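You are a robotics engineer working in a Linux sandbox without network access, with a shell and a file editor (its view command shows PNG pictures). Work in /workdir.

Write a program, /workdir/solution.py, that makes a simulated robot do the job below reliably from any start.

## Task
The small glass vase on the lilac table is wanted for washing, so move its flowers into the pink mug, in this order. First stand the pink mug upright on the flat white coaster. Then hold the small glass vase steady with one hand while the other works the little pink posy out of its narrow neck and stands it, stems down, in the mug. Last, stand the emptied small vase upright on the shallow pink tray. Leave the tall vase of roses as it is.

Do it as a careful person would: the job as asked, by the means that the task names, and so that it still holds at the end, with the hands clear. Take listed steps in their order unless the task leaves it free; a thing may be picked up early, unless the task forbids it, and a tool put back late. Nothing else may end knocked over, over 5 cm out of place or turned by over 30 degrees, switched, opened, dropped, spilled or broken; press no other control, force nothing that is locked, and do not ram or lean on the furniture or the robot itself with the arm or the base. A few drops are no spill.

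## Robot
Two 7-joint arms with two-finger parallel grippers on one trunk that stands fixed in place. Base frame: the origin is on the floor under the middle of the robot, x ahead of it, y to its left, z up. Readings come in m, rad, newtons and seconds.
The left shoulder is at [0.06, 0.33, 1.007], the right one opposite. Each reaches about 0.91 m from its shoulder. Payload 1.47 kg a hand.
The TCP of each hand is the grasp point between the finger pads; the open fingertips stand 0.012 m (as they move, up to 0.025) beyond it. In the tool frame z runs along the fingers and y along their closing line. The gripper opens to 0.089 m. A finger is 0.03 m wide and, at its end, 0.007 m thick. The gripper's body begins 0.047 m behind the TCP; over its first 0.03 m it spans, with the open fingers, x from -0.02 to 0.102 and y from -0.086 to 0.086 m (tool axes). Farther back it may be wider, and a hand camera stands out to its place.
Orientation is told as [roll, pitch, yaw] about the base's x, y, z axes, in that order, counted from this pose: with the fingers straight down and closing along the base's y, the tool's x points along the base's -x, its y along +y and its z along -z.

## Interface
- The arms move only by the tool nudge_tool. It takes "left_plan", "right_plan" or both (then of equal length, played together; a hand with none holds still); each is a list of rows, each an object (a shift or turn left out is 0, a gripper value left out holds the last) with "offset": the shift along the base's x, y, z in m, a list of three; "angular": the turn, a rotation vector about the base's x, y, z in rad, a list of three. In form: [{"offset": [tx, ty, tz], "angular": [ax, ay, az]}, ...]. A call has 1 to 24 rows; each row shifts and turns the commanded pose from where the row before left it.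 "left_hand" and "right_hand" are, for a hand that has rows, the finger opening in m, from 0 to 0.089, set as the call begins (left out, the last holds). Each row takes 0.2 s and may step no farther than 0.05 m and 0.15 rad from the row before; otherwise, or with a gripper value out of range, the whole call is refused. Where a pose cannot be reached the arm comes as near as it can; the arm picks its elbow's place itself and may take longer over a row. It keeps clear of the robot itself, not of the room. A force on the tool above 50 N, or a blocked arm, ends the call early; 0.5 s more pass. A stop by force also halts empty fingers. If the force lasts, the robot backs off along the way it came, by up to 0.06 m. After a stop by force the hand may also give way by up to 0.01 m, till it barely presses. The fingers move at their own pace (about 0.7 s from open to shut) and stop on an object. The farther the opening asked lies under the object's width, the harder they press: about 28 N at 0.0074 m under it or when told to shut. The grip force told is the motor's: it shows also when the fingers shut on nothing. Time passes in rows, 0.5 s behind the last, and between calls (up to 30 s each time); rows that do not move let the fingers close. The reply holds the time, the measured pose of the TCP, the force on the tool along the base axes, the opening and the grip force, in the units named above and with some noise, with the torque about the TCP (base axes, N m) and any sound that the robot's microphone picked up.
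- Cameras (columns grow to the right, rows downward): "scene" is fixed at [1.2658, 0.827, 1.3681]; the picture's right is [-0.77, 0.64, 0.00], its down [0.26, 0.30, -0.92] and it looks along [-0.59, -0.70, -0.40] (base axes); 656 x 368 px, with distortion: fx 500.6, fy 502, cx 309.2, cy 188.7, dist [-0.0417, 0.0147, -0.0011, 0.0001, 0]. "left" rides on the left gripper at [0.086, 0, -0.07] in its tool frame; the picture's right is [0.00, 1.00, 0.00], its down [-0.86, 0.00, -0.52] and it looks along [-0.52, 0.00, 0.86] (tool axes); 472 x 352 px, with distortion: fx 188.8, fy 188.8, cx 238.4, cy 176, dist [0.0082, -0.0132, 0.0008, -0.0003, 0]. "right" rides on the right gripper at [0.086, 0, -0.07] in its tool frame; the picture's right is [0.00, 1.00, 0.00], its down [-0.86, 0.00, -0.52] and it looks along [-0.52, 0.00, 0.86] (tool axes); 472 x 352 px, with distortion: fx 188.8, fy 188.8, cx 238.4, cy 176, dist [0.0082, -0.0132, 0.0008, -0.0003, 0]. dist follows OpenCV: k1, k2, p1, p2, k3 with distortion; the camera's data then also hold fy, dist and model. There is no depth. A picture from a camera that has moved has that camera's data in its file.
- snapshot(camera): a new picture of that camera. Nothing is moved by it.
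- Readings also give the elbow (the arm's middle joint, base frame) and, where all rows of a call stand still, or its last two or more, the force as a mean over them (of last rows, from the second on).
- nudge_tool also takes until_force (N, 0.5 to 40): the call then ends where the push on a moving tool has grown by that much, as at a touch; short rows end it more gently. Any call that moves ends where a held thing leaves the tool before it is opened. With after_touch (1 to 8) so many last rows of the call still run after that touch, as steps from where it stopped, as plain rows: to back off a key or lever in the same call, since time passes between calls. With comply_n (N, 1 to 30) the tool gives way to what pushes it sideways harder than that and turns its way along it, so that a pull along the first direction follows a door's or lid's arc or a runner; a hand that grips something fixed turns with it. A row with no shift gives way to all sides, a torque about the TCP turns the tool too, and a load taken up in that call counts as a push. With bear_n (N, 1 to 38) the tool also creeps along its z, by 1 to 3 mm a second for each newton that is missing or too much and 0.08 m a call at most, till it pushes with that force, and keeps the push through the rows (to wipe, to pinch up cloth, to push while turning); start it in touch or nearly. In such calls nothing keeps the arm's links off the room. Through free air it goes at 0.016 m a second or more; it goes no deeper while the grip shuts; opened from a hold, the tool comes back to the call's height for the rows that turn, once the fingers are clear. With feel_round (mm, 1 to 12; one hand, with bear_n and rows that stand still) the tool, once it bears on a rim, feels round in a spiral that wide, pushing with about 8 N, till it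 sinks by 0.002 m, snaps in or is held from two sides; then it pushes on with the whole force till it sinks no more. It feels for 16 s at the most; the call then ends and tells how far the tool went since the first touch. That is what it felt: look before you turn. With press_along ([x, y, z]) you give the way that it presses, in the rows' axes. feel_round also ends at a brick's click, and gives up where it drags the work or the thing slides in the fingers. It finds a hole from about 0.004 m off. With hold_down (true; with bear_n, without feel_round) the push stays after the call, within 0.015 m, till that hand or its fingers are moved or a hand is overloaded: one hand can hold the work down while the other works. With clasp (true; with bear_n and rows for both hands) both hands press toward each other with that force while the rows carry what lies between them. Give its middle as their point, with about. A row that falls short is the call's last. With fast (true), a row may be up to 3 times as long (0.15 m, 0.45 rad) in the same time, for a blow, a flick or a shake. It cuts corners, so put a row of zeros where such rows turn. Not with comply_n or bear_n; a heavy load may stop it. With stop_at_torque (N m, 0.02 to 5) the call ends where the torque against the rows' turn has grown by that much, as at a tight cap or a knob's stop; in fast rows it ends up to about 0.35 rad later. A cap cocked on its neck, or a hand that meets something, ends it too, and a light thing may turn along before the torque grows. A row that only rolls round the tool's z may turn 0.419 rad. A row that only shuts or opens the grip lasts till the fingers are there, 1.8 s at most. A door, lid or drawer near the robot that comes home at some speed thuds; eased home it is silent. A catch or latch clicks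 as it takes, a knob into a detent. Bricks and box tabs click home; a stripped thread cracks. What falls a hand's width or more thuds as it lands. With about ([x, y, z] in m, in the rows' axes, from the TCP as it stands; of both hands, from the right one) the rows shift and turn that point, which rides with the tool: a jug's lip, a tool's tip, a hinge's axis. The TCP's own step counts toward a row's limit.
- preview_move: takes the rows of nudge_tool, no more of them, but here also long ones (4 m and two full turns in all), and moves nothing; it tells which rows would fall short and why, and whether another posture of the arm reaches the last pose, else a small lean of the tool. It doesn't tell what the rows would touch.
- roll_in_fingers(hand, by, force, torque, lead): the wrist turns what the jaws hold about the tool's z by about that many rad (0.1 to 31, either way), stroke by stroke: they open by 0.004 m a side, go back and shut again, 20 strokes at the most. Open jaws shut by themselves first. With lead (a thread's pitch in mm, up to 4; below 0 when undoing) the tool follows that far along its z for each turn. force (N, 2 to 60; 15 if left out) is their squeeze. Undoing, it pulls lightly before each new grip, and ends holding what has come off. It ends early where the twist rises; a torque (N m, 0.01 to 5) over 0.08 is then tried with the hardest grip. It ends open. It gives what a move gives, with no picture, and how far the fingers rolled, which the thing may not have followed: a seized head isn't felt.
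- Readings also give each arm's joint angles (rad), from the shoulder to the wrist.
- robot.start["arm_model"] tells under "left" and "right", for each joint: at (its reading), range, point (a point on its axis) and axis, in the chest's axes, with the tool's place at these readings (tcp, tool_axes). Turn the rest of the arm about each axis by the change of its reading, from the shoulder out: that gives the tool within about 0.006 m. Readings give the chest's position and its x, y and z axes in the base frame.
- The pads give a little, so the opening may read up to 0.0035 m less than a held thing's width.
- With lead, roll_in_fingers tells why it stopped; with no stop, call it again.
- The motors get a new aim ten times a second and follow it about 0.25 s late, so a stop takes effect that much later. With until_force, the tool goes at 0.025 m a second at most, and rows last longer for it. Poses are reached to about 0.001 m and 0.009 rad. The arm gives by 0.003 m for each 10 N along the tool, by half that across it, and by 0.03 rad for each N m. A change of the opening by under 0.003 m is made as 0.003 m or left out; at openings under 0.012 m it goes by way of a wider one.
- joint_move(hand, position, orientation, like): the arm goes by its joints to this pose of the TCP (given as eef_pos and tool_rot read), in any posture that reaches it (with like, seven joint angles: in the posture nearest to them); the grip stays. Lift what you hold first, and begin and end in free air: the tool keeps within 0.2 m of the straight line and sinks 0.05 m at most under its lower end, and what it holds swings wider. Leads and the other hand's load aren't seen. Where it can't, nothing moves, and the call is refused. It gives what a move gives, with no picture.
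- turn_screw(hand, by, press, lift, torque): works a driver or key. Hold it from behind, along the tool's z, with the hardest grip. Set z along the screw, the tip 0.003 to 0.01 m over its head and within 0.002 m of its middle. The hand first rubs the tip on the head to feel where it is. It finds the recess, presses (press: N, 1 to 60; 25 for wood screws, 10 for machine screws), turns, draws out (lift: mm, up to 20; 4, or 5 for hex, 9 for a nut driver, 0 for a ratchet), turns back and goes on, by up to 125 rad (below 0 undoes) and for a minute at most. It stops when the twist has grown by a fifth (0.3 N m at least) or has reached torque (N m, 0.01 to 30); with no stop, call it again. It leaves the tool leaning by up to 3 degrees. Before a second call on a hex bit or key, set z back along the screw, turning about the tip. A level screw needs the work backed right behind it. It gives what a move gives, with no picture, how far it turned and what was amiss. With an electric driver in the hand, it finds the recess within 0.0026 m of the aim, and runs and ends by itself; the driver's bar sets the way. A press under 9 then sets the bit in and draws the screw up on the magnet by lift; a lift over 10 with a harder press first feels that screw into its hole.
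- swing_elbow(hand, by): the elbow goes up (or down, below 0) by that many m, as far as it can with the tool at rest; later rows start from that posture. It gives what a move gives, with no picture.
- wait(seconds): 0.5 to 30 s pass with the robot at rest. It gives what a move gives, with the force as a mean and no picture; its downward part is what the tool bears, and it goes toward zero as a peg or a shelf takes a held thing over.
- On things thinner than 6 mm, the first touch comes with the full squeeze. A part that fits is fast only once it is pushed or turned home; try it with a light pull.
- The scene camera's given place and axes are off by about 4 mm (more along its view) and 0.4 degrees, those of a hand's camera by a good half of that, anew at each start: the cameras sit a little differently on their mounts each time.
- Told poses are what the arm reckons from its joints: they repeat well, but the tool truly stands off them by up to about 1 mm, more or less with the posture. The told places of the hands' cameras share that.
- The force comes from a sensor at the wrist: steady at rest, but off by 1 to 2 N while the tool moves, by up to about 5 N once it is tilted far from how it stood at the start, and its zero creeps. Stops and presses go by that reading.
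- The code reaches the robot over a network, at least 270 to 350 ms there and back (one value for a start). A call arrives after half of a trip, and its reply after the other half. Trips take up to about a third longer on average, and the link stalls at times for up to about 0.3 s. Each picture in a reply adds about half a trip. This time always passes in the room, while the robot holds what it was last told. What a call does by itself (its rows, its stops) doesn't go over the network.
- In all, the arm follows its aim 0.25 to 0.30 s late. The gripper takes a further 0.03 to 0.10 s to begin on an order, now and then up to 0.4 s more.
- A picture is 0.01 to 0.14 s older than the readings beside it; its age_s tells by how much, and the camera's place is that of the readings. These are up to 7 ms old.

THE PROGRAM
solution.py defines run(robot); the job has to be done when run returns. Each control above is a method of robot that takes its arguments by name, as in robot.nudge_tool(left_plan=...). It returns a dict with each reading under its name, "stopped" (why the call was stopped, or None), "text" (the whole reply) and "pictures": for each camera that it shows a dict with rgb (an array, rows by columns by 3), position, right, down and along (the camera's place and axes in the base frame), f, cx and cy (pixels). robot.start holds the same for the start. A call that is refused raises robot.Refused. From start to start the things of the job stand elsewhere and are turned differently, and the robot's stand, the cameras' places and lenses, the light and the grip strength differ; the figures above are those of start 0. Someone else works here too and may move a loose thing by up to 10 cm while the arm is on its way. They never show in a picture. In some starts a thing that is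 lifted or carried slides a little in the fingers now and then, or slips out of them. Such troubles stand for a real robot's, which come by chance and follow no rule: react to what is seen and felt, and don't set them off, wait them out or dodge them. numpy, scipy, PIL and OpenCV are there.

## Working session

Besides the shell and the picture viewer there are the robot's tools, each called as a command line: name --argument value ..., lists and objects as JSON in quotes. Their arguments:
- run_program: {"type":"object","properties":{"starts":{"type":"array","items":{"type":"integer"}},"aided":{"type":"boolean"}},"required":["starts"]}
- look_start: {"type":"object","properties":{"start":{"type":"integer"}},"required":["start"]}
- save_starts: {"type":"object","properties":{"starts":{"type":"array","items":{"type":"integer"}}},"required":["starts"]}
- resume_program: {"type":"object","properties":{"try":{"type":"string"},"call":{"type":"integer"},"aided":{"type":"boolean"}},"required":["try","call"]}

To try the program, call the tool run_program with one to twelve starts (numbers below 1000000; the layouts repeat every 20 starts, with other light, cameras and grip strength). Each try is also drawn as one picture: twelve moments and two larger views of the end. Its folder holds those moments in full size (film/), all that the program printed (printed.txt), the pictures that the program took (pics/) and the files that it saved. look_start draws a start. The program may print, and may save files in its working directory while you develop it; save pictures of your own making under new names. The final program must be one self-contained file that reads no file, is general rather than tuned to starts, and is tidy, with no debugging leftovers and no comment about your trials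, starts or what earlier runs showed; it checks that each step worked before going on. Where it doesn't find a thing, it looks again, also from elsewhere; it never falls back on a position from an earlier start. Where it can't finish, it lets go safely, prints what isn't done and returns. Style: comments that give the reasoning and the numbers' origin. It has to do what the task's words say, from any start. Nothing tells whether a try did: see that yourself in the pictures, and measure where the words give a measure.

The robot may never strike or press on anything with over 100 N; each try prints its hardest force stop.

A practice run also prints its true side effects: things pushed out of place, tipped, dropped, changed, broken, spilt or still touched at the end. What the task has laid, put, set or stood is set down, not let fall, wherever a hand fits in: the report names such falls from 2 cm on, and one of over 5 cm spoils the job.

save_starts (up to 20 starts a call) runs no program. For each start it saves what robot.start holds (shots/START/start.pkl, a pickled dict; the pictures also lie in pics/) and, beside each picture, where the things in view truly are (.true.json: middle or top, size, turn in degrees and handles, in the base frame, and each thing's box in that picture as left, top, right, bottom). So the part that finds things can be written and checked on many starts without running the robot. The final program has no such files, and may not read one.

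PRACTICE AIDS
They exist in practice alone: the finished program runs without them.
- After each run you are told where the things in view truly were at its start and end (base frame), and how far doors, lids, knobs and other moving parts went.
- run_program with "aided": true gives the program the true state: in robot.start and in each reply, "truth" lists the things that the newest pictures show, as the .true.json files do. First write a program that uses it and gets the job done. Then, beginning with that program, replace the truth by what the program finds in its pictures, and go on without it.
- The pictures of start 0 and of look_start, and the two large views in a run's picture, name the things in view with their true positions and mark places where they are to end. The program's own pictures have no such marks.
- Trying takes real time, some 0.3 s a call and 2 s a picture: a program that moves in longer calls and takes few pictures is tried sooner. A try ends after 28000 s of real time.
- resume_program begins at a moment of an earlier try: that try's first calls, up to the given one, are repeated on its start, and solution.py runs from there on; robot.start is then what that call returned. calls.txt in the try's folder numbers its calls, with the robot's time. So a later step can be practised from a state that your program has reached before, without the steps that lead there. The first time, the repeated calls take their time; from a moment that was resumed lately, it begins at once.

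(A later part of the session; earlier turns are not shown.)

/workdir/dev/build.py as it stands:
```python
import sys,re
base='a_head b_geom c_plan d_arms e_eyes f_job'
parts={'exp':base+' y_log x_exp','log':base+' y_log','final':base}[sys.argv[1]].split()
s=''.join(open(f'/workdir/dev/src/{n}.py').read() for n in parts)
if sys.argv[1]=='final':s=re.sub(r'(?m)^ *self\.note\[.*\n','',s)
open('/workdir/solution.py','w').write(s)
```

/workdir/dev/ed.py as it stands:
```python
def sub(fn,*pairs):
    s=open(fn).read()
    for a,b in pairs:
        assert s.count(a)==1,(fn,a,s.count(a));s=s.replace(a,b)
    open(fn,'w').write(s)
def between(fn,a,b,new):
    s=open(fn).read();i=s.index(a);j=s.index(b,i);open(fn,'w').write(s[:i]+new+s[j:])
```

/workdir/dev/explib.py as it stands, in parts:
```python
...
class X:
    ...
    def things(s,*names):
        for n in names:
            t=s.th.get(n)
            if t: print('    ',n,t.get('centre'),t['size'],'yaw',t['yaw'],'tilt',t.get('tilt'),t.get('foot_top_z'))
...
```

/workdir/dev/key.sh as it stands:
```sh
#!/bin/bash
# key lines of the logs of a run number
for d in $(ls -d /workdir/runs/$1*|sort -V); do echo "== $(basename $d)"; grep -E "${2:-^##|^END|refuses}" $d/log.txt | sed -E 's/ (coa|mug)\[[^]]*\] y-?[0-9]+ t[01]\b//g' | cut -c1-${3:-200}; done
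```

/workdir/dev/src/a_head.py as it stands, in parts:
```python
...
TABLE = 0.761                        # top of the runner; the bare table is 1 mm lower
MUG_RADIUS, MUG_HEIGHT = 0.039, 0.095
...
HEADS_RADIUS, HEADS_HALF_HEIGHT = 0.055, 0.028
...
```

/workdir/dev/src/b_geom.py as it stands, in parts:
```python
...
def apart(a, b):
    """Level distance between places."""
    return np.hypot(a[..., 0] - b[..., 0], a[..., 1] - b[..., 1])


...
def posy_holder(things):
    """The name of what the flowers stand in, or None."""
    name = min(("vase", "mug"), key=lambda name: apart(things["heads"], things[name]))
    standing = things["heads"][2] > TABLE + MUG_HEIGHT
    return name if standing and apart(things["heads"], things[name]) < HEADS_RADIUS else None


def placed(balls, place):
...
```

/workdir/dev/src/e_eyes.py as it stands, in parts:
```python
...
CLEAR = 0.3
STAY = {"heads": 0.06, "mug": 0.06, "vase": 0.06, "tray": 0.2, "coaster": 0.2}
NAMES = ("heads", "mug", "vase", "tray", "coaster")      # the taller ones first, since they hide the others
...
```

```bash
cd /workdir/dev; cp -r src src_bak3; python - <<'E'
from ed import *
sub('src/e_eyes.py',('"tray": 0.2, "coaster": 0.2}','"tray": 0.5, "coaster": 0.2}'))
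sub('src/b_geom.py',('''    standing = things["heads"][2] > TABLE + MUG_HEIGHT
    return name if standing and apart(things["heads"], things[name]) < HEADS_RADIUS else None''',
'''    standing = things["heads"][2] > TABLE + MUG_HEIGHT
    # In the wide mug they can lean until the heads hang over the rim.
    reach = MUG_RADIUS + 0.04 if name == "mug" else HEADS_RADIUS
    return name if standing and apart(things["heads"], things[name]) < reach else None'''))
E
python build.py log; grep -n "posy\[" /workdir/runs/033*70/log.txt | tail -12 | cut -c1-260; ls /workdir/runs | tail -5
```

```text
1:start  mug[541 -60 808] y-80 t0 coa[874 -125 763] y53 t0 vase[750 -60 795] y-90 t0 posy[750 -66 835] y-90 t0 tray[650 120 768] y-90 t1
16:23 35s deliver/carry l (781 86 821 y-74 p14) o55 F[0, 0, -2] vase[785 74 810] y-75 t1 posy[786 68 850] y-75 t1
18:27 40s set_down/lower_until_touch l (782 87 805 y-73 p14) o55 F[0, 0, 0] STOP:touch vase[786 76 795] y-74 t1 posy[786 69 836] y-74 t0
76:116 154s move_posy/pull_posy_out r (793 90 845 y58 p0) o62 F[-1, -1, -1] mug[878 -65 812] y31 t0 coa[869 -71 763] y63 t0 posy[797 81 840] y-75 t20 REL(f-1 s4 u-5) t20
77:117 157s pull_posy_out/fingers r (796 87 848 y58 p-0) o37 F[5, -2, 1] vase[785 78 797] y-73 t6 posy[796 88 848] y-93 t26 REL(f6 s-4 u-0) t26
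78:118 162s pull_posy_out/carry r (783 74 922 y58 p0) o18 F[-1, -1, -1] vase[785 79 798] y-68 t12 posy[785 81 927] y-114 t4 REL(f13 s-3 u5) t4
81:122 166s stand_posy_in_mug/carry r (861 -80 955 y47 p0) o18 F[-1, 0, -1] mug[880 -54 813] y32 t0 coa[871 -60 763] y65 t0 posy[864 -73 960] y-125 t3 REL(f13 s-3 u5) t3
83:126 171s stand_posy_in_mug/carry r (860 -72 877 y47 p0) o18 F[-1, 0, -1] mug[880 -49 813] y32 t0 coa[871 -55 763] y65 t0 posy[864 -65 882] y-125 t3 REL(f13 s-3 u5) t3
84:127 172s stand_posy_in_mug/carry r (853 -81 878 y47 p0) o18 F[-1, 0, -1] posy[856 -75 883] y-125 t3 REL(f13 s-3 u5) t3
85:128 174s stand_posy_in_mug/fingers r (853 -81 878 y47 p0) o54 F[-1, 0, -1] mug[880 -46 812] y32 t0 posy[855 -77 873] y-111 t5 REL(f10 s-3 u-5) t5
86:129 176s stand_posy_in_mug/fingers r (853 -81 878 y47 p0) o89 F[-1, 0, -1] posy[883 -66 867] y178 t44 REL(f36 s16 u-11) t44
87:130 178s stand_posy_in_mug/straddle r (853 -81 848 y47 p0) o89 F[-1, 0, -1] posy[882 -66 866] y-180 t43 REL(f35 s15 u18) t43
033_start78
033_start79
033_start83
034_start69
034_start83
```

run_program --starts '[82,84,86,89]' --aided true

```text
start 82: the program ran to its end; ended at 138 s after 94 calls; force stops 0; side effects: none; picture: runs/035_start82/film.png
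truly, at the start (base frame, m): mug middle [0.492, -0.012, 0.808], turned 58.0 degrees; coaster middle [0.877, 0.018, 0.763], turned -131.0 degrees; small glass vase middle [0.75, 0.09, 0.795], turned -90.0 degrees; pink posy middle [0.75, 0.084, 0.835], turned -90.0 degrees; staff mug top [0.482, -0.027, 0.768], turned 58.0 degrees; nib drying tray middle [0.65, 0.27, 0.768], turned -90.0 degrees
truly, at the end (base frame, m): mug middle [0.888, 0.019, 0.812], turned 33.0 degrees; coaster middle [0.878, 0.018, 0.763], turned -131.0 degrees; small glass vase middle [0.649, 0.255, 0.799], turned -98.0 degrees; pink posy middle [0.873, -0.014, 0.852], turned 177.0 degrees; staff mug top [0.873, 0.009, 0.772], turned 33.0 degrees; nib drying tray middle [0.649, 0.269, 0.768], turned -91.0 degrees
Starting over: the vase slipped from the left hand.
Done: the posy stands in the mug on the coaster, and the vase on the tray.

start 84: the program ran to its end; ended at 149 s after 100 calls; force stops 0; side effects: none; picture: runs/035_start84/film.png
truly, at the start (base frame, m): mug middle [0.568, -0.152, 0.808], turned 101.0 degrees; coaster middle [0.778, -0.11, 0.763], turned 78.0 degrees; small glass vase middle [0.75, -0.01, 0.795], turned -90.0 degrees; pink posy middle [0.75, -0.016, 0.835], turned -90.0 degrees; staff mug top [0.571, -0.17, 0.768], turned 101.0 degrees; nib drying tray middle [0.65, 0.17, 0.768], turned -90.0 degrees
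truly, at the end (base frame, m): mug middle [0.793, -0.118, 0.812], turned 32.0 degrees; coaster middle [0.786, -0.121, 0.763], turned 71.0 degrees; small glass vase middle [0.651, 0.163, 0.799], turned -138.0 degrees; pink posy middle [0.78, -0.15, 0.852], turned -176.0 degrees; staff mug top [0.777, -0.127, 0.772], turned 32.0 degrees; nib drying tray middle [0.65, 0.17, 0.768], turned -90.0 degrees
Done: the posy stands in the mug on the coaster, and the vase on the tray.

start 86: the program ran to its end; ended at 156 s after 101 calls; force stops 0; side effects: none; picture: runs/035_start86/film.png
truly, at the start (base frame, m): mug middle [0.587, -0.156, 0.809], turned 68.0 degrees; coaster middle [0.755, -0.068, 0.763], turned 35.0 degrees; small glass vase middle [0.75, 0.04, 0.795], turned -90.0 degrees; pink posy middle [0.75, 0.034, 0.835], turned -90.0 degrees; staff mug top [0.58, -0.173, 0.768], turned 68.0 degrees; nib drying tray middle [0.65, 0.22, 0.768], turned -90.0 degrees
truly, at the end (base frame, m): mug middle [0.751, -0.065, 0.812], turned 43.0 degrees; coaster middle [0.75, -0.066, 0.763], turned 37.0 degrees; small glass vase middle [0.651, 0.206, 0.799], turned -79.0 degrees; pink posy middle [0.732, -0.091, 0.839], turned -178.0 degrees; staff mug top [0.738, -0.077, 0.772], turned 43.0 degrees; nib drying tray middle [0.65, 0.22, 0.768], turned -90.0 degrees
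Done: the posy stands in the mug on the coaster, and the vase on the tray.

start 89: the program ran to its end; ended at 151 s after 100 calls; force stops 0; side effects: none; picture: runs/035_start89/film.png
truly, at the start (base frame, m): mug middle [0.489, 0.081, 0.808], turned -68.0 degrees; coaster middle [0.809, -0.07, 0.763], turned 10.0 degrees; small glass vase middle [0.75, 0.04, 0.795], turned -90.0 degrees; pink posy middle [0.75, 0.034, 0.835], turned -90.0 degrees; staff mug top [0.482, 0.098, 0.768], turned -68.0 degrees; nib drying tray middle [0.65, 0.22, 0.768], turned -90.0 degrees
truly, at the end (base frame, m): mug middle [0.814, -0.08, 0.812], turned -4.0 degrees; coaster middle [0.806, -0.08, 0.763], turned 8.0 degrees; small glass vase middle [0.655, 0.22, 0.799], turned -25.0 degrees; pink posy middle [0.788, -0.093, 0.84], turned 171.0 degrees; staff mug top [0.796, -0.079, 0.772], turned -4.0 degrees; nib drying tray middle [0.65, 0.22, 0.768], turned -90.0 degrees
Done: the posy stands in the mug on the coaster, and the vase on the tray.
```

```bash
cd /workdir/dev; python creep.py 035; ./key.sh 035 "^##|^END|refuses|BAD|MISSING" 200; cut -c1-230 /workdir/runs/035_start84/log.txt
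```

```text
035_82 at(877 18) h33 rel16 off[-10 -5]: 12s c[0 0]+0° o[-10 -5] 21s c[0 0]+0° o[-10 -5] 35s c[0 0]+0° o[-10 -5] 50s c[0 0]+0° o[-10 -5]
035_84 at(778 -110) h40 rel38 off[-12 1]: 11s c[0 0]+0° o[-12 1] 20s c[0 0]+0° o[-12 1] 36s c[7 -6]-6° o[-12 0] 50s c[10 -11]-9° o[-12 2]
035_86 at(755 -68) h42 rel83 off[-16 -1]: 13s c[0 0]+0° o[-16 -1] 20s c[0 0]+0° o[-16 -1] 37s c[0 0]+0° o[-18 2] 52s c[-3 2]+0° o[-18 1] 81s c[-3 2]+0° o[-18 1]
035_89 at(809 -70) h-1 rel11 off[-11 1]: 13s c[0 0]+0° o[-11 1] 20s c[0 0]+0° o[-11 1] 36s c[1 -6]-1° o[-12 1] 51s c[-1 -9]-2° o[-12 -1] 81s c[-1 -9]-2° o[-12 -1]
== 035_start82
## Starting over: the vase slipped from the left hand.
## Done: the posy stands in the mug on the coaster, and the vase on the tray.
END coaster drift 1 mug-coa 11 posy tilt 5 posy-mug 23 vase-tray 14 vase tilt 1
== 035_start84
## Done: the posy stands in the mug on the coaster, and the vase on the tray.
END coaster drift 14 mug-coa 12 posy tilt 7 posy-mug 22 vase-tray 7 vase tilt 1
== 035_start86
## Done: the posy stands in the mug on the coaster, and the vase on the tray.
END coaster drift 5 mug-coa 18 posy tilt 4 posy-mug 14 vase-tray 14 vase tilt 1
== 035_start89
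## Done: the posy stands in the mug on the coaster, and the vase on the tray.
END coaster drift 10 mug-coa 11 posy tilt 4 posy-mug 16 vase-tray 5 vase tilt 1
start  mug[568 -152 808] y101 t0 coa[778 -110 763] y78 t0 vase[750 -10 795] y-90 t0 posy[750 -16 835] y-90 t0 tray[650 170 768] y-90 t1
1 2s survey/go_home l (430 270 1040 y-32 p36) o89 F[0, 0, 1]
2 5s survey/go_home r (430 -270 1039 y32 p36) o89 F[0, 0, 0]
look 0  h -6,13 m 1,4 v -1,4 t -2,1 c 2,2
8 13s take/approach l (670 41 988 y-30 p14) o89 F[0, 1, 2]
look 1  h 0,5 m 1,4 v -1,2 t -2,1 c 1,2
12 18s take/approach l (670 36 831 y-30 p14) o89 F[0, 1, 2]
look 2  h -0,-1 m 1,5 v -1,4 t -2,1 c 1,3
16 23s transfer/take l (738 -0 806 y-30 p14) o89 F[1, 1, 2]
17 25s take/fingers l (738 -0 805 y-30 p14) o58 F[0, 1, 2]
18 29s deliver/carry l (603 35 821 y-53 p14) o58 F[1, 1, 0] vase[613 23 811] y-112 t0 posy[610 17 851] y-112 t0
look 3  h 12,4 m 3,5 v* -2,3 t -1,2 c 1,3
22 33s set_down/lower_until_touch l (603 34 804 y-53 p14) o57 F[1, 1, 0] STOP:touch vase[612 22 795] y-113 t1 posy[607 19 836] y-138 t2
23 35s let_go/fingers l (603 35 805 y-53 p14) o89 F[0, 1, 2]
24 38s leave/let_go l (555 98 830 y-53 p14) o89 F[1, 1, 2]
25 41s leave/go_home l (430 271 1040 y-32 p36) o89 F[0, 1, 2]
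26 42s leave/go_home l (430 270 1040 y-32 p36) o89 F[0, 1, 2]
look 4  h 2,8 m 1,5 v -1,5 t -2,2 c 1,3
31 47s take/approach r (581 -217 960 y98 p55) o89 F[0, -1, -1]
look 5  h 2,5 m -1,3 v -2,5 t -2,2 c -2,1
35 50s take/approach r (577 -219 912 y98 p55) o89 F[1, 0, -1]
look 6  h 5,2 m -2,2 v -2,5 t -2,2 c -2,1
39 54s transfer/take r (573 -194 875 y98 p55) o89 F[1, 0, -1]
40 56s take/straddle r (569 -172 841 y98 p55) o89 F[0, 0, -1]
41 58s take/fingers r (569 -172 841 y98 p55) o78 F[1, 0, -1]
42 62s deliver/carry r (776 -109 880 y37 p55) o78 F[0, 0, -3] mug[792 -97 847] y40 t0
look 7  h 5,2 m* 1,1 v -2,5 t -2,2 c -0,1
46 64s set_down/carry r (767 -118 880 y38 p55) o78 F[0, 0, -3] mug[783 -105 847] y41 t0
47 68s set_down/lower_until_touch r (767 -118 845 y37 p55) o78 F[0, 0, -2] STOP:touch mug[783 -105 813] y40 t0
48 70s steady_mug/fingers r (767 -118 844 y37 p55) o89 F[0, 0, -1]
49 71s steady_mug/fingers r (767 -118 845 y37 p55) o78 F[0, 0, 0]
look 8  h 5,2 m* 1,1 v -3,6 t -2,2 c -1,1
55 75s take/approach l (561 106 994 y-58 p7) o89 F[1, 1, 1]
look 9  h 4,2 m* 1,2 v -1,4 t -2,-1 c -1,1
59 79s take/approach l (562 104 831 y-58 p7) o89 F[1, 1, 1]
look 10  h 4,6 m* 1,1 v 0,5 t 0,-1 c -1,1
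63 84s move_posy/take l (605 37 806 y-58 p7) o89 F[1, 1, 2]
64 86s take/fingers l (605 37 806 y-58 p7) o58 F[1, 1, 2]
65 88s move_posy/lower_until_touch l (606 37 806 y-58 p7) o58 F[1, 1, 2] STOP:touch
66 89s let_go/fingers r (767 -118 845 y37 p55) o89 F[0, -1, 0]
67 92s move_posy/let_go r (728 -148 914 y37 p55) o89 F[0, 0, 0] mug[781 -100 812] y40 t0 coa[776 -105 763] y78 t0
68 95s pull_posy_out/approach r (572 -43 1000 y62 p-0) o62 F[0, 0, -2] mug[786 -106 812] y38 t0 coa[781 -110 763] y76 t0
69 98s pull_posy_out/approach r (571 -43 843 y62 p-0) o62 F[0, 0, -2] mug[790 -109 813] y36 t0 coa[785 -113 763] y74 t0 REL(f80 s5 u-8) t0
look 11  h 2,0 m -1,3 v* -2,3 t 0,-2 c -2,3
73 102s move_posy/pull_posy_out r (618 40 846 y62 p0) o62 F[0, 0, -2] mug[791 -113 812] y34 t0 coa[785 -116 763] y72 t0 posy[613 34 838] y-149 t19 REL(f-3 s2 u-8) t19
74 104s pull_posy_out/fingers r (618 40 846 y62 p0) o34 F[0, 0, -2] posy[615 38 845] y-151 t23 REL(f2 s1 u-1) t23
75 109s pull_posy_out/carry r (613 20 925 y62 p-0) o33 F[0, 0, -2] posy[612 23 922] y-147 t4 REL(f7 s0 u-3) t4
76 112s stand_posy_in_mug/carry r (769 -124 956 y46 p-0) o33 F[0, 0, -2] mug[794 -118 813] y30 t0 coa[788 -121 763] y69 t0 posy[769 -121 953] y-164 t5 REL(f7 s0 u-3) t5
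look 12  h* 6,1 m 0,3 v* -2,3 t 0,-2 c -2,3 9°
80 117s stand_posy_in_mug/carry r (765 -142 877 y45 p0) o33 F[0, 0, -2] posy[764 -139 874] y-164 t5 REL(f7 s-0 u-3) t5
81 118s stand_posy_in_mug/fingers r (765 -142 877 y45 p0) o54 F[-1, 0, -2] posy[774 -138 868] y-170 t8 REL(f14 s7 u-9) t8
82 120s stand_posy_in_mug/fingers r (765 -142 877 y45 p0) o88 F[-1, 0, -2] posy[781 -151 876] y180 t7 REL(f9 s22 u-1) t7
83 122s stand_posy_in_mug/straddle r (765 -143 849 y46 p-0) o88 F[0, 0, -1] posy[780 -150 852] y-177 t6 REL(f10 s20 u3) t6
84 125s leave/let_go r (699 -211 849 y46 p0) o88 F[0, 0, -1] REL(f104 s20 u3) t7
85 128s leave/go_home r (430 -270 1039 y32 p36) o88 F[-1, -1, 0]
look 13  h 7,14 m 2,1 v* -2,3 t 0,-2 c 1,0 7°
90 134s deliver/carry l (649 180 842 y-84 p7) o58 F[1, 0, 0] vase[651 164 830] y-139 t1
look 14  h 10,7 m 3,4 v* -0,4 t 0,-2 c 2,3 7°
94 139s set_down/lower_until_touch l (649 180 811 y-84 p7) o58 F[1, 1, 2] STOP:touch vase[651 163 800] y-139 t1
95 141s let_go/fingers l (649 180 810 y-84 p7) o89 F[1, 1, 1]
96 144s leave/let_go l (640 259 835 y-84 p7) o89 F[1, 0, 1]
97 147s leave/go_home l (430 270 1040 y-32 p36) o89 F[0, 1, 2]
look 15  h 11,7 m 3,4 v 0,3 t -2,0 c 2,4 7°
## Done: the posy stands in the mug on the coaster, and the vase on the tray.
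END coaster drift 14 mug-coa 12 posy tilt 7 posy-mug 22 vase-tray 7 vase tilt 1
```

View /workdir/runs/035_start84/film.png

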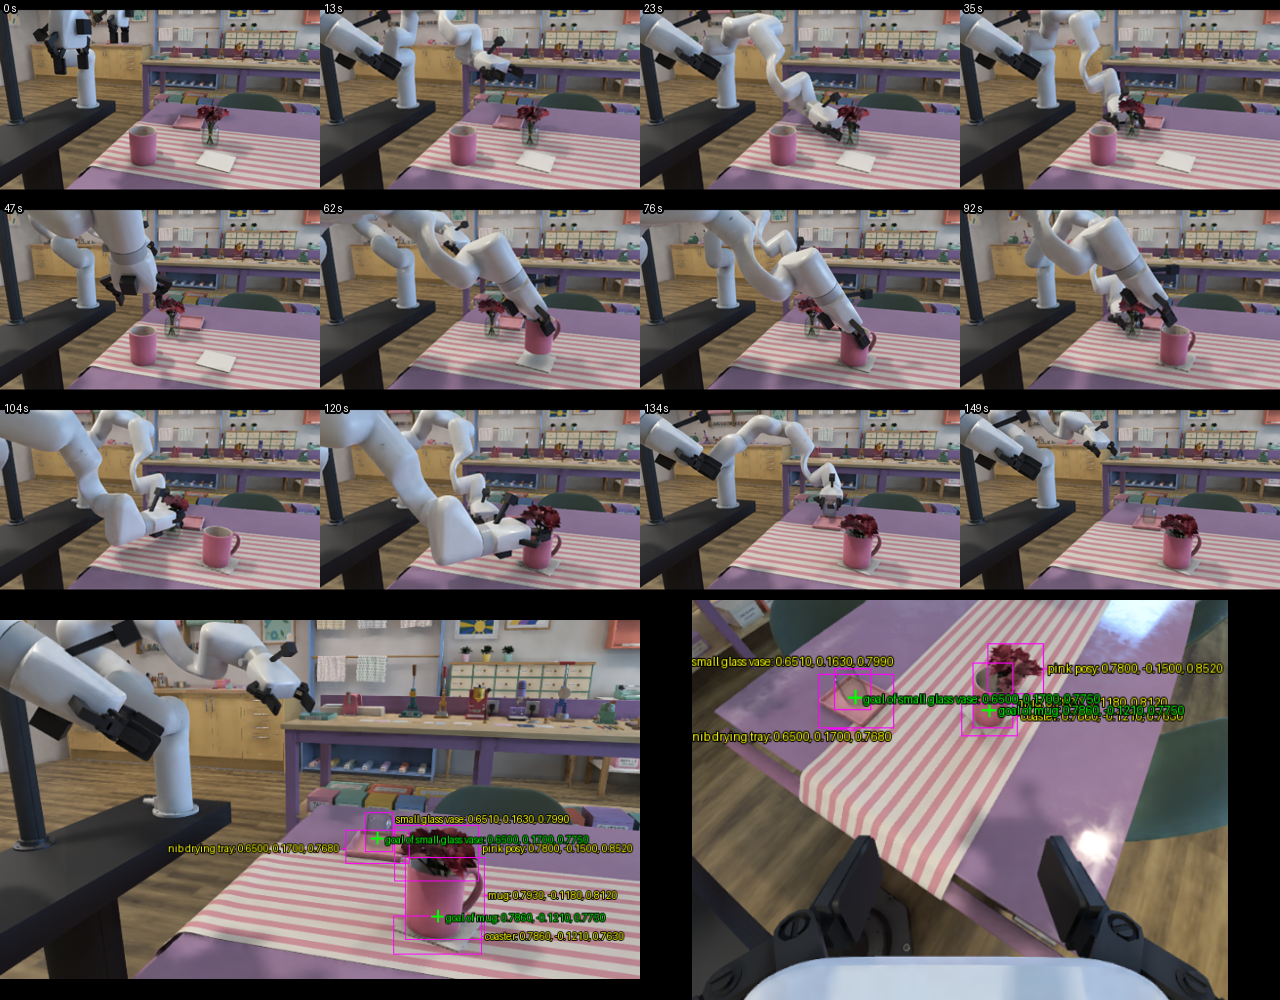

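run_program --starts '[90,91,93,94,95,97,99,80]' --aided true

```text
start 90: the program ran to its end; ended at 402 s after 262 calls; force stops 0; side effects: none; picture: runs/036_start90/film.png
truly, at the start (base frame, m): mug middle [0.541, -0.06, 0.808], turned -80.0 degrees; coaster middle [0.874, -0.125, 0.763], turned 53.0 degrees; small glass vase middle [0.75, -0.06, 0.795], turned -90.0 degrees; pink posy middle [0.75, -0.066, 0.835], turned -90.0 degrees; staff mug top [0.538, -0.042, 0.768], turned -80.0 degrees; nib drying tray middle [0.65, 0.12, 0.768], turned -90.0 degrees
truly, at the end (base frame, m): mug middle [0.871, -0.078, 0.812], turned 27.0 degrees; coaster middle [0.862, -0.083, 0.763], turned 59.0 degrees; small glass vase middle [0.641, 0.129, 0.799], turned -119.0 degrees; pink posy middle [0.87, -0.295, 0.825], turned -142.0 degrees; staff mug top [0.855, -0.086, 0.772], turned 27.0 degrees; nib drying tray middle [0.65, 0.12, 0.768], turned -90.0 degrees
Starting over: no camera shows the heads.
Starting over: no camera shows the heads.
Starting over: no camera shows the heads.
Starting over: no camera shows the heads.
Starting over: no camera shows the heads.
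Starting over: no camera shows the heads.
Starting over: no camera shows the heads.
cut off

start 91: the program ran to its end; ended at 199 s after 123 calls; force stops 0; side effects: none; picture: runs/036_start91/film.png
truly, at the start (base frame, m): mug middle [0.522, 0.062, 0.809], turned 80.0 degrees; coaster middle [0.886, -0.115, 0.763], turned -97.0 degrees; small glass vase middle [0.75, -0.06, 0.795], turned -90.0 degrees; pink posy middle [0.75, -0.066, 0.835], turned -90.0 degrees; staff mug top [0.519, 0.045, 0.768], turned 80.0 degrees; nib drying tray middle [0.65, 0.12, 0.768], turned -90.0 degrees
truly, at the end (base frame, m): mug middle [0.892, -0.11, 0.812], turned 35.0 degrees; coaster middle [0.887, -0.115, 0.763], turned -97.0 degrees; small glass vase middle [0.649, 0.117, 0.799], turned -152.0 degrees; pink posy middle [0.881, -0.122, 0.842], turned -141.0 degrees; staff mug top [0.878, -0.12, 0.772], turned 35.0 degrees; nib drying tray middle [0.65, 0.12, 0.768], turned -90.0 degrees
Done: the posy stands in the mug on the coaster, and the vase on the tray.

start 93: the program ran to its end; ended at 119 s after 76 calls; force stops 0; side effects: none; picture: runs/036_start93/film.png
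truly, at the start (base frame, m): mug middle [0.52, -0.106, 0.809], turned 164.0 degrees; coaster middle [0.708, -0.131, 0.764], turned -91.0 degrees; small glass vase middle [0.75, 0.09, 0.795], turned -90.0 degrees; pink posy middle [0.75, 0.084, 0.835], turned -90.0 degrees; staff mug top [0.538, -0.112, 0.768], turned 164.0 degrees; nib drying tray middle [0.65, 0.27, 0.768], turned -90.0 degrees
truly, at the end (base frame, m): mug middle [0.715, -0.129, 0.813], turned 37.0 degrees; coaster middle [0.708, -0.132, 0.763], turned -91.0 degrees; small glass vase middle [0.652, 0.271, 0.799], turned -27.0 degrees; pink posy middle [0.702, -0.158, 0.84], turned -126.0 degrees; staff mug top [0.701, -0.139, 0.772], turned 37.0 degrees; nib drying tray middle [0.65, 0.27, 0.768], turned -90.0 degrees
Done: the posy stands in the mug on the coaster, and the vase on the tray.

start 94: the program ran to its end; ended at 248 s after 153 calls; force stops 0; side effects: none; picture: runs/036_start94/film.png
truly, at the start (base frame, m): mug middle [0.508, -0.04, 0.808], turned -129.0 degrees; coaster middle [0.802, -0.07, 0.763], turned 104.0 degrees; small glass vase middle [0.75, 0.04, 0.795], turned -90.0 degrees; pink posy middle [0.75, 0.034, 0.835], turned -90.0 degrees; staff mug top [0.519, -0.026, 0.768], turned -129.0 degrees; nib drying tray middle [0.65, 0.22, 0.768], turned -90.0 degrees
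truly, at the end (base frame, m): mug middle [0.82, -0.069, 0.812], turned 33.0 degrees; coaster middle [0.808, -0.072, 0.763], turned 102.0 degrees; small glass vase middle [0.65, 0.217, 0.799], turned -31.0 degrees; pink posy middle [0.81, -0.086, 0.842], turned -43.0 degrees; staff mug top [0.805, -0.079, 0.772], turned 33.0 degrees; nib drying tray middle [0.65, 0.22, 0.768], turned -90.0 degrees
Starting over: the right hand did not get where it was sent (stopped in row 8 (right hand): the arm was blocked; the commanded pose is now the measured one).
Done: the posy stands in the mug on the coaster, and the vase on the tray.

start 95: the program ran to its end; ended at 230 s after 142 calls; force stops 0; side effects: none; picture: runs/036_start95/film.png
truly, at the start (base frame, m): mug middle [0.631, -0.163, 0.808], turned -100.0 degrees; coaster middle [0.841, -0.11, 0.763], turned -74.0 degrees; small glass vase middle [0.8, -0.01, 0.795], turned -90.0 degrees; pink posy middle [0.8, -0.016, 0.835], turned -90.0 degrees; staff mug top [0.634, -0.145, 0.768], turned -100.0 degrees; nib drying tray middle [0.7, 0.17, 0.768], turned -90.0 degrees
truly, at the end (base frame, m): mug middle [0.855, -0.112, 0.812], turned 20.0 degrees; coaster middle [0.846, -0.11, 0.763], turned -74.0 degrees; small glass vase middle [0.695, 0.166, 0.799], turned -121.0 degrees; pink posy middle [0.839, -0.141, 0.852], turned -176.0 degrees; staff mug top [0.838, -0.119, 0.772], turned 20.0 degrees; nib drying tray middle [0.7, 0.17, 0.768], turned -90.0 degrees
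truly, parts that move: lilac table near leaf first support bar slides from 0 (shut) to 420 (open) mm: 0 at the start, 0 to 0 on the way, 0 at the end; lilac table near leaf second support bar slides from 0 (shut) to 420 (open) mm: 0 at the start, 0 to 0 on the way, 0 at the end
Starting over: the vase slipped from the left hand.
Done: the posy stands in the mug on the coaster, and the vase on the tray.

start 97: the program ran to its end; ended at 156 s after 101 calls; force stops 0; side effects: none; picture: runs/036_start97/film.png
truly, at the start (base frame, m): mug middle [0.571, -0.092, 0.808], turned -154.0 degrees; coaster middle [0.834, -0.075, 0.763], turned -24.0 degrees; small glass vase middle [0.75, 0.04, 0.795], turned -90.0 degrees; pink posy middle [0.75, 0.034, 0.835], turned -90.0 degrees; staff mug top [0.587, -0.084, 0.768], turned -154.0 degrees; nib drying tray middle [0.65, 0.22, 0.768], turned -90.0 degrees
truly, at the end (base frame, m): mug middle [0.838, -0.069, 0.812], turned 68.0 degrees; coaster middle [0.834, -0.074, 0.763], turned -24.0 degrees; small glass vase middle [0.648, 0.224, 0.799], turned -83.0 degrees; pink posy middle [0.836, -0.108, 0.852], turned -176.0 degrees; staff mug top [0.832, -0.086, 0.772], turned 68.0 degrees; nib drying tray middle [0.65, 0.22, 0.768], turned -90.0 degrees
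Done: the posy stands in the mug on the coaster, and the vase on the tray.

start 99: the program ran to its end; ended at 155 s after 100 calls; force stops 0; side effects: none; picture: runs/036_start99/film.png
truly, at the start (base frame, m): mug middle [0.545, -0.014, 0.808], turned -104.0 degrees; coaster middle [0.7, -0.073, 0.763], turned 59.0 degrees; small glass vase middle [0.75, 0.04, 0.795], turned -90.0 degrees; pink posy middle [0.75, 0.034, 0.835], turned -90.0 degrees; staff mug top [0.549, 0.004, 0.768], turned -104.0 degrees; nib drying tray middle [0.65, 0.22, 0.768], turned -90.0 degrees
truly, at the end (base frame, m): mug middle [0.698, -0.058, 0.812], turned 46.0 degrees; coaster middle [0.693, -0.065, 0.763], turned 61.0 degrees; small glass vase middle [0.651, 0.22, 0.799], turned -83.0 degrees; pink posy middle [0.68, -0.085, 0.839], turned 178.0 degrees; staff mug top [0.686, -0.07, 0.772], turned 46.0 degrees; nib drying tray middle [0.65, 0.22, 0.768], turned -90.0 degrees
Done: the posy stands in the mug on the coaster, and the vase on the tray.

start 80: the program ran to its end; ended at 207 s after 124 calls; force stops 0; side effects: none; picture: runs/036_start80/film.png
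truly, at the start (base frame, m): mug middle [0.629, 0.008, 0.808], turned -119.0 degrees; coaster middle [0.608, -0.142, 0.763], turned -130.0 degrees; small glass vase middle [0.8, -0.01, 0.795], turned -90.0 degrees; pink posy middle [0.8, -0.016, 0.835], turned -90.0 degrees; staff mug top [0.638, 0.024, 0.768], turned -119.0 degrees; nib drying tray middle [0.7, 0.17, 0.768], turned -90.0 degrees
truly, at the end (base frame, m): mug middle [0.627, -0.148, 0.812], turned 17.0 degrees; coaster middle [0.603, -0.14, 0.763], turned -125.0 degrees; small glass vase middle [0.697, 0.167, 0.799], turned -90.0 degrees; pink posy middle [0.611, -0.175, 0.851], turned -175.0 degrees; staff mug top [0.61, -0.154, 0.772], turned 17.0 degrees; nib drying tray middle [0.7, 0.17, 0.768], turned -90.0 degrees
truly, parts that move: lilac table near leaf first support bar slides from 0 (shut) to 420 (open) mm: 0 at the start, 0 to 0 on the way, 0 at the end; lilac table near leaf second support bar slides from 0 (shut) to 420 (open) mm: 0 at the start, 0 to 0 on the way, 0 at the end
Done: the posy stands in the mug on the coaster, and the vase on the tray.
```

```bash
cd /workdir/dev; python creep.py 036; ./key.sh 036 "^END|refuses|MISSING" 160 | head -60; sed -n '/steady_mug/,$p' /workdir/runs/036_start90/log.txt | head -60 | cut -c1-250
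```

```text
036_80 at(608 -142) h39 rel11 off[-9 0]: 14s c[0 0]+0° o[-9 0] 20s c[0 0]+0° o[-9 0] 37s c[0 0]+0° o[-9 0] 50s c[0 0]+0° o[-9 0] 82s c[-4 2]+4° o[-6 -10] 121s c[-4 2]+4° o[-5 -13]
036_90 at(874 -125) h23 rel30 off[-9 2]: 14s c[0 0]+0° o[-8 5] 20s c[0 0]+0° o[-8 5] 39s c[-7 21]+3° o[-9 2] 50s c[-11 42]+5° o[-9 1] 85s c[-12 42]+6° o[-9 1] 123s c[-12 42]+6° o[-9 1]
036_91 at(886 -115) h35 rel48 off[-11 1]: 13s c[0 0]+0° o[-11 1] 21s c[0 0]+0° o[-11 1] 38s c[0 0]+0° o[-11 1] 50s c[0 0]+0° o[-11 1] 81s c[0 0]+0° o[-11 1] 120s c[0 0]+0° o[-11 1]
036_93 at(708 -131) h37 rel52 off[-10 -2]: 13s c[0 0]+0° o[-10 -2] 20s c[0 0]+0° o[-10 -2] 36s c[0 0]+0° o[-10 -2] 52s c[0 0]+0° o[-10 -2] 82s c[0 0]+0° o[-10 -2]
036_94 at(802 -70) h36 rel68 off[-6 -4]: 12s c[0 0]+0° o[-6 -4] 20s c[0 0]+0° o[-6 -4] 35s c[6 -2]-2° o[-8 -4] 52s c[6 -2]-2° o[-8 -4] 81s c[6 -2]-2° o[-8 -4] 121s c[6 -2]-2° o[-8 -4]
036_95 at(841 -110) h23 rel83 off[-8 -7]: 10s c[2 -3]-1° o[-9 -6] 20s c[2 -3]-1° o[-9 -6] 36s c[2 -3]-1° o[-9 -6] 53s c[2 -3]-1° o[-9 -6] 83s c[5 -1]+0° o[-12 -7] 121s c[5 -1]+0° o[-11 -3]
036_97 at(834 -75) h69 rel87 off[-12 -3]: 11s c[0 0]+0° o[-12 -3] 20s c[0 0]+0° o[-12 -3] 35s c[0 0]+0° o[-12 -3] 50s c[0 0]+0° o[-12 -3] 82s c[0 0]+0° o[-12 -3]
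036_99 at(700 -73) h44 rel15 off[-11 2]: 12s c[0 0]+0° o[-11 2] 20s c[0 0]+0° o[-11 2] 35s c[-4 2]+1° o[-10 1] 51s c[-7 9]+2° o[-11 1] 81s c[-7 9]+2° o[-11 1]
== 036_start80
END coaster drift 5 mug-coa 15 posy tilt 3 posy-mug 22 vase-tray 4 vase tilt 1
== 036_start90
look 13  heads MISSING m 3,3 v* 2,-6 t 6,29 90° BAD c 4,3 -6°
look 14  heads MISSING m 3,4 v* 3,-4 t -9,4 c 4,4 -6°
look 15  heads MISSING m 4,3 v* 1,-6 t -8,4 c 6,3 -6°
look 16  heads MISSING m 5,5 v 0,4 t -8,4 c 6,6 -6°
look 17  heads MISSING m 3,4 v -1,5 t -6,3 c 4,4 -6°
look 18  heads MISSING m 3,7 v 0,4 t -6,3 c 4,7 -6°
look 19  heads MISSING m 4,4 v 0,3 t -6,3 c 5,5 -6°
look 20  heads MISSING m 4,5 v 1,4 t -7,3 c 5,5 -6°
look 21  heads MISSING m 3,4 v -1,5 t -7,3 c 4,4 -6°
look 22  heads MISSING m 2,7 v 0,4 t -6,3 c 4,7 -6°
look 23  heads MISSING m 4,5 v 1,3 t -6,3 c 5,5 -6°
look 24  heads MISSING m 4,5 v 1,4 t -7,3 c 6,5 -6°
look 25  heads MISSING m 3,3 v -1,5 t -7,3 c 4,4 -6°
look 26  heads MISSING m 2,7 v 0,3 t -7,3 c 3,7 -6°
look 27  heads MISSING m 4,4 v 1,3 t -6,2 c 5,4 -6°
look 28  heads MISSING m 5,5 v 1,4 t -7,2 c 6,5 -6°
look 29  heads MISSING m 3,4 v 3,4 t -6,2 c 4,4 -6°
look 30  heads MISSING m 3,7 v 0,4 t -6,2 c 4,7 -6°
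look 31  heads MISSING m 4,4 v 1,3 t -6,2 c 5,5 -6°
look 32  heads MISSING m 4,5 v 0,4 t -7,3 c 5,5 -6°
look 33  heads MISSING m 3,4 v 1,5 t -7,3 c 4,4 -6°
look 34  heads MISSING m 3,7 v 0,3 t -7,3 c 4,7 -6°
look 35  heads MISSING m 4,4 v 0,3 t -7,2 c 5,4 -6°
look 36  heads MISSING m 4,5 v 1,5 t -7,3 c 6,5 -6°
look 37  heads MISSING m 3,3 v 4,6 t -6,3 c 4,4 -6°
look 38  heads MISSING m 3,7 v 0,4 t -6,3 c 4,7 -6°
look 39  heads MISSING m 4,5 v 1,3 t -6,3 c 5,5 -6°
look 40  heads MISSING m 4,5 v 0,5 t -7,3 c 6,5 -6°
look 41  heads MISSING m 3,4 v -1,4 t -7,3 c 4,4 -6°
look 42  heads MISSING m 3,7 v -0,3 t -6,3 c 4,7 -6°
look 43  heads MISSING m 4,4 v 1,2 t -6,2 c 5,4 -6°
look 44  heads MISSING m 4,5 v 0,4 t -7,3 c 6,5 -6°
look 45  heads MISSING m 2,3 v 4,4 t -6,3 c 4,4 -6°
END coaster drift 44 mug-coa 9 posy tilt 167 posy-mug 209 vase-tray 13 vase tilt 1
== 036_start91
END coaster drift 1 mug-coa 12 posy tilt 3 posy-mug 5 vase-tray 3 vase tilt 1
== 036_start93
END coaster drift 1 mug-coa 12 posy tilt 3 posy-mug 18 vase-tray 2 vase tilt 1
== 036_start94
END coaster drift 6 mug-coa 8 posy tilt 4 posy-mug 9 vase-tray 3 vase tilt 1
== 036_start95
preview refuses right (0.63 -0.14 0.84 y-72 p30) (0.63 -0.14 0.88 y-72 p30) (0.72 -0.16 0.88 y-3 p30) (0.84 -0.12 0.88 y66 p30) (0.84 -0.12 0.85 y66 p30)
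END coaster drift 5 mug-coa 12 posy tilt 5 posy-mug 23 vase-tray 6 vase tilt 1
== 036_start97
look 3  h 6,5 m -0,-0 v* -1,0 tray MISSING c 1,-0
look 11  h 2,9 m 1,-1 v* 2,-2 tray MISSING c 1,-3
look 13  h 43,-7 BAD m 4,-1 v* 2,-3 tray MISSING c 4,-3
END coaster drift 1 mug-coa 13 posy tilt 5 posy-mug 22 vase-tray 4 vase tilt 1
== 036_start99
END coaster drift 11 mug-coa 11 posy tilt 4 posy-mug 14 vase-tray 1 vase tilt 1
47 74s steady_mug/fingers r (864 -128 847 y34 p50) o89 F[1, 0, 0] mug[882 -116 812] y24 t0
48 76s steady_mug/fingers r (864 -128 847 y34 p50) o79 F[0, 1, 0]
look 8  h 1,4 m* 0,-0 v -2,8 t 3,4 c 1,2
54 82s take/approach l (759 166 994 y-73 p7) o89 F[1, 0, -1]
look 9  h 2,5 m* 0,-1 v -0,5 t 4,4 c 1,2
58 87s take/approach l (760 163 831 y-73 p7) o89 F[0, 0, -1]
look 10  h 8,4 m* 0,-1 v 4,-5 t 0,4 c 1,2
62 93s move_posy/take l (788 77 806 y-74 p7) o89 F[1, 0, -1]
63 95s take/fingers l (788 77 806 y-74 p7) o55 F[1, 0, -1] vase[790 71 796] y-109 t0 posy[787 65 836] y-109 t0
64 97s move_posy/lower_until_touch l (789 77 806 y-74 p7) o55 F[1, 0, 0] STOP:touch
65 99s let_go/fingers r (864 -128 847 y34 p50) o89 F[1, 0, 0] coa[874 -122 763] y54 t0
66 102s move_posy/let_go r (818 -159 912 y34 p50) o89 F[1, 0, -1]
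67 104s pull_posy_out/approach r (743 9 1000 y58 p-0) o62 F[1, 1, 0] mug[881 -109 812] y25 t0 coa[872 -115 763] y55 t0
68 107s pull_posy_out/approach r (743 10 843 y58 p-0) o62 F[1, 1, 0] mug[879 -105 812] y25 t0 coa[870 -111 763] y56 t0 REL(f77 s8 u-8) t0
look 11  h -3,-5 m 8,-8 v* 2,-6 t 7,29 90° BAD c 9,-6
72 112s move_posy/pull_posy_out r (800 78 846 y58 p-0) o62 F[0, 1, 0] mug[875 -98 812] y25 t0 coa[867 -104 763] y56 t0 posy[789 81 840] y-145 t19 REL(f2 s-9 u-6) t19
73 115s pull_posy_out/fingers r (800 78 846 y58 p-0) o33 F[0, 0, 0] mug[875 -93 813] y26 t0 coa[866 -99 763] y57 t0 posy[797 79 844] y-151 t18 REL(f4 s-0 u-2) t18
74 120s pull_posy_out/carry r (793 59 925 y58 p-0) o33 F[0, 1, 0] mug[872 -84 812] y27 t0 coa[864 -90 763] y58 t0 posy[791 66 921] y-149 t1 REL(f10 s-3 u-4) t1
75 123s stand_posy_in_mug/carry r (863 -127 955 y43 p-0) o33 F[1, 0, 0] mug[871 -77 812] y26 t0 coa[863 -83 763] y58 t0 posy[863 -120 952] y-164 t1 REL(f10 s-2 u-3) t1
   snap  mug[871 -74 813] y26 t0 coa[863 -80 763] y58 t0
look 12  h* 6,-1 m 12,-23 BAD v* 2,-6 t 7,29 90° BAD c 12,-22 BAD
79 128s stand_posy_in_mug/carry r (851 -114 877 y44 p0) o33 F[1, 2, 0] mug[870 -77 812] y27 t0 coa[862 -83 763] y59 t0 posy[851 -107 873] y-164 t1 REL(f10 s-2 u-4) t1
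80 130s stand_posy_in_mug/fingers r (850 -114 877 y44 p0) o55 F[0, 0, 0] posy[857 -111 874] y-169 t6 REL(f12 s6 u-3) t6
81 132s stand_posy_in_mug/fingers r (850 -114 877 y44 p0) o89 F[0, 1, 0] posy[861 -126 887] y-167 t28 REL(f5 s19 u10) t28
82 134s stand_posy_in_mug/straddle r (850 -114 875 y44 p-0) o89 F[0, 0, 1] STOP:touch REL(f6 s19 u10) t30
83 135s stand_posy_in_mug/straddle r (850 -114 877 y44 p0) o89 F[0, 1, 0] REL(f6 s19 u9) t28
84 137s stand_posy_in_mug/straddle r (854 -118 875 y44 p0) o89 F[0, 0, 0] STOP:touch posy[866 -129 888] y-166 t34 REL(f6 s19 u13) t34
85 138s stand_posy_in_mug/straddle r (853 -119 877 y43 p0) o89 F[0, 1, 0] REL(f6 s19 u12) t33
86 140s stand_posy_in_mug/straddle r (847 -109 875 y44 p-0) o89 F[0, 1, 1] STOP:touch posy[858 -120 881] y-166 t22 REL(f6 s18 u6) t22
87 141s stand_posy_in_mug/straddle r (847 -112 877 y44 p0) o89 F[0, 1, 0] posy[860 -122 884] y-168 t23 REL(f8 s19 u7) t23
88 144s leave/let_go r (777 -178 877 y44 p0) o89 F[0, 0, 0] posy[870 -295 825] y-142 t167 REL(f-8 s149 u-52) t167
89 148s leave/go_home r (430 -270 1040 y32 p36) o89 F[1, 0, -1]
90 152s leave/go_home r (430 -270 1040 y32 p36) o89 F[1, 0, 0]
look 13  heads MISSING m 3,3 v* 2,-6 t 6,29 90° BAD c 4,3 -6°
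95 158s deliver/carry l (652 160 842 y-66 p7) o55 F[1, -1, -2] vase[654 154 831] y-101 t0
look 14  heads MISSING m 3,4 v* 3,-4 t -9,4 c 4,4 -6°
99 162s deliver/carry l (640 136 842 y-84 p7) o55 F[1, 0, -3] vase[640 130 832] y-119 t0
look 15  heads MISSING m 4,3 v* 1,-6 t -8,4 c 6,3 -6°
103 168s set_down/lower_until_touch l (641 136 809 y-84 p7) o55 F[1, 0, -1] STOP:touch vase[641 129 799] y-119 t0
104 170s let_go/fingers l (641 136 809 y-84 p7) o89 F[1, 0, -1]
105 173s leave/let_go l (631 214 834 y-84 p7) o89 F[0, 0, -1]
106 177s leave/go_home l (430 270 1039 y-32 p36) o89 F[1, 0, -1]
look 16  heads MISSING m 5,5 v 0,4 t -8,4 c 6,6 -6°
110 181s survey l (600 150 1051 y-20 p65) o89 F[0, 0, 0]
111 183s survey r (600 -150 1050 y20 p65) o89 F[0, 0, -1]
look 17  heads MISSING m 3,4 v -1,5 t -6,3 c 4,4 -6°
115 188s survey l (580 379 1050 y-60 p45) o89 F[0, 0, 0]
116 191s survey r (580 -380 1050 y60 p45) o89 F[0, 0, 0]
look 18  heads MISSING m 3,7 v 0,4 t -6,3 c 4,7 -6°
120 196s survey l (470 300 1050 y0 p55) o89 F[0, 0, 0]
121 199s survey r (471 -302 1050 y-0 p55) o89 F[0, 0, 0]
look 19  heads MISSING m 4,4 v 0,3 t -6,3 c 5,5 -6°
125 204s survey/go_home l (430 270 1040 y-32 p36) o89 F[0, 0, -1]
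126 205s survey/go_home l (430 270 1040 y-32 p36) o89 F[0, 0, -1]
127 207s survey/go_home r (429 -270 1040 y32 p36) o89 F[0, 0, -1]
## Starting over: no camera shows the heads.
look 20  heads MISSING m 4,5 v 1,4 t -7,3 c 5,5 -6°
131 212s survey l (599 150 1050 y-20 p65) o89 F[0, 0, 0]
132 215s survey r (600 -150 1050 y20 p65) o89 F[0, 0, -1]
look 21  heads MISSING m 3,4 v -1,5 t -7,3 c 4,4 -6°
```

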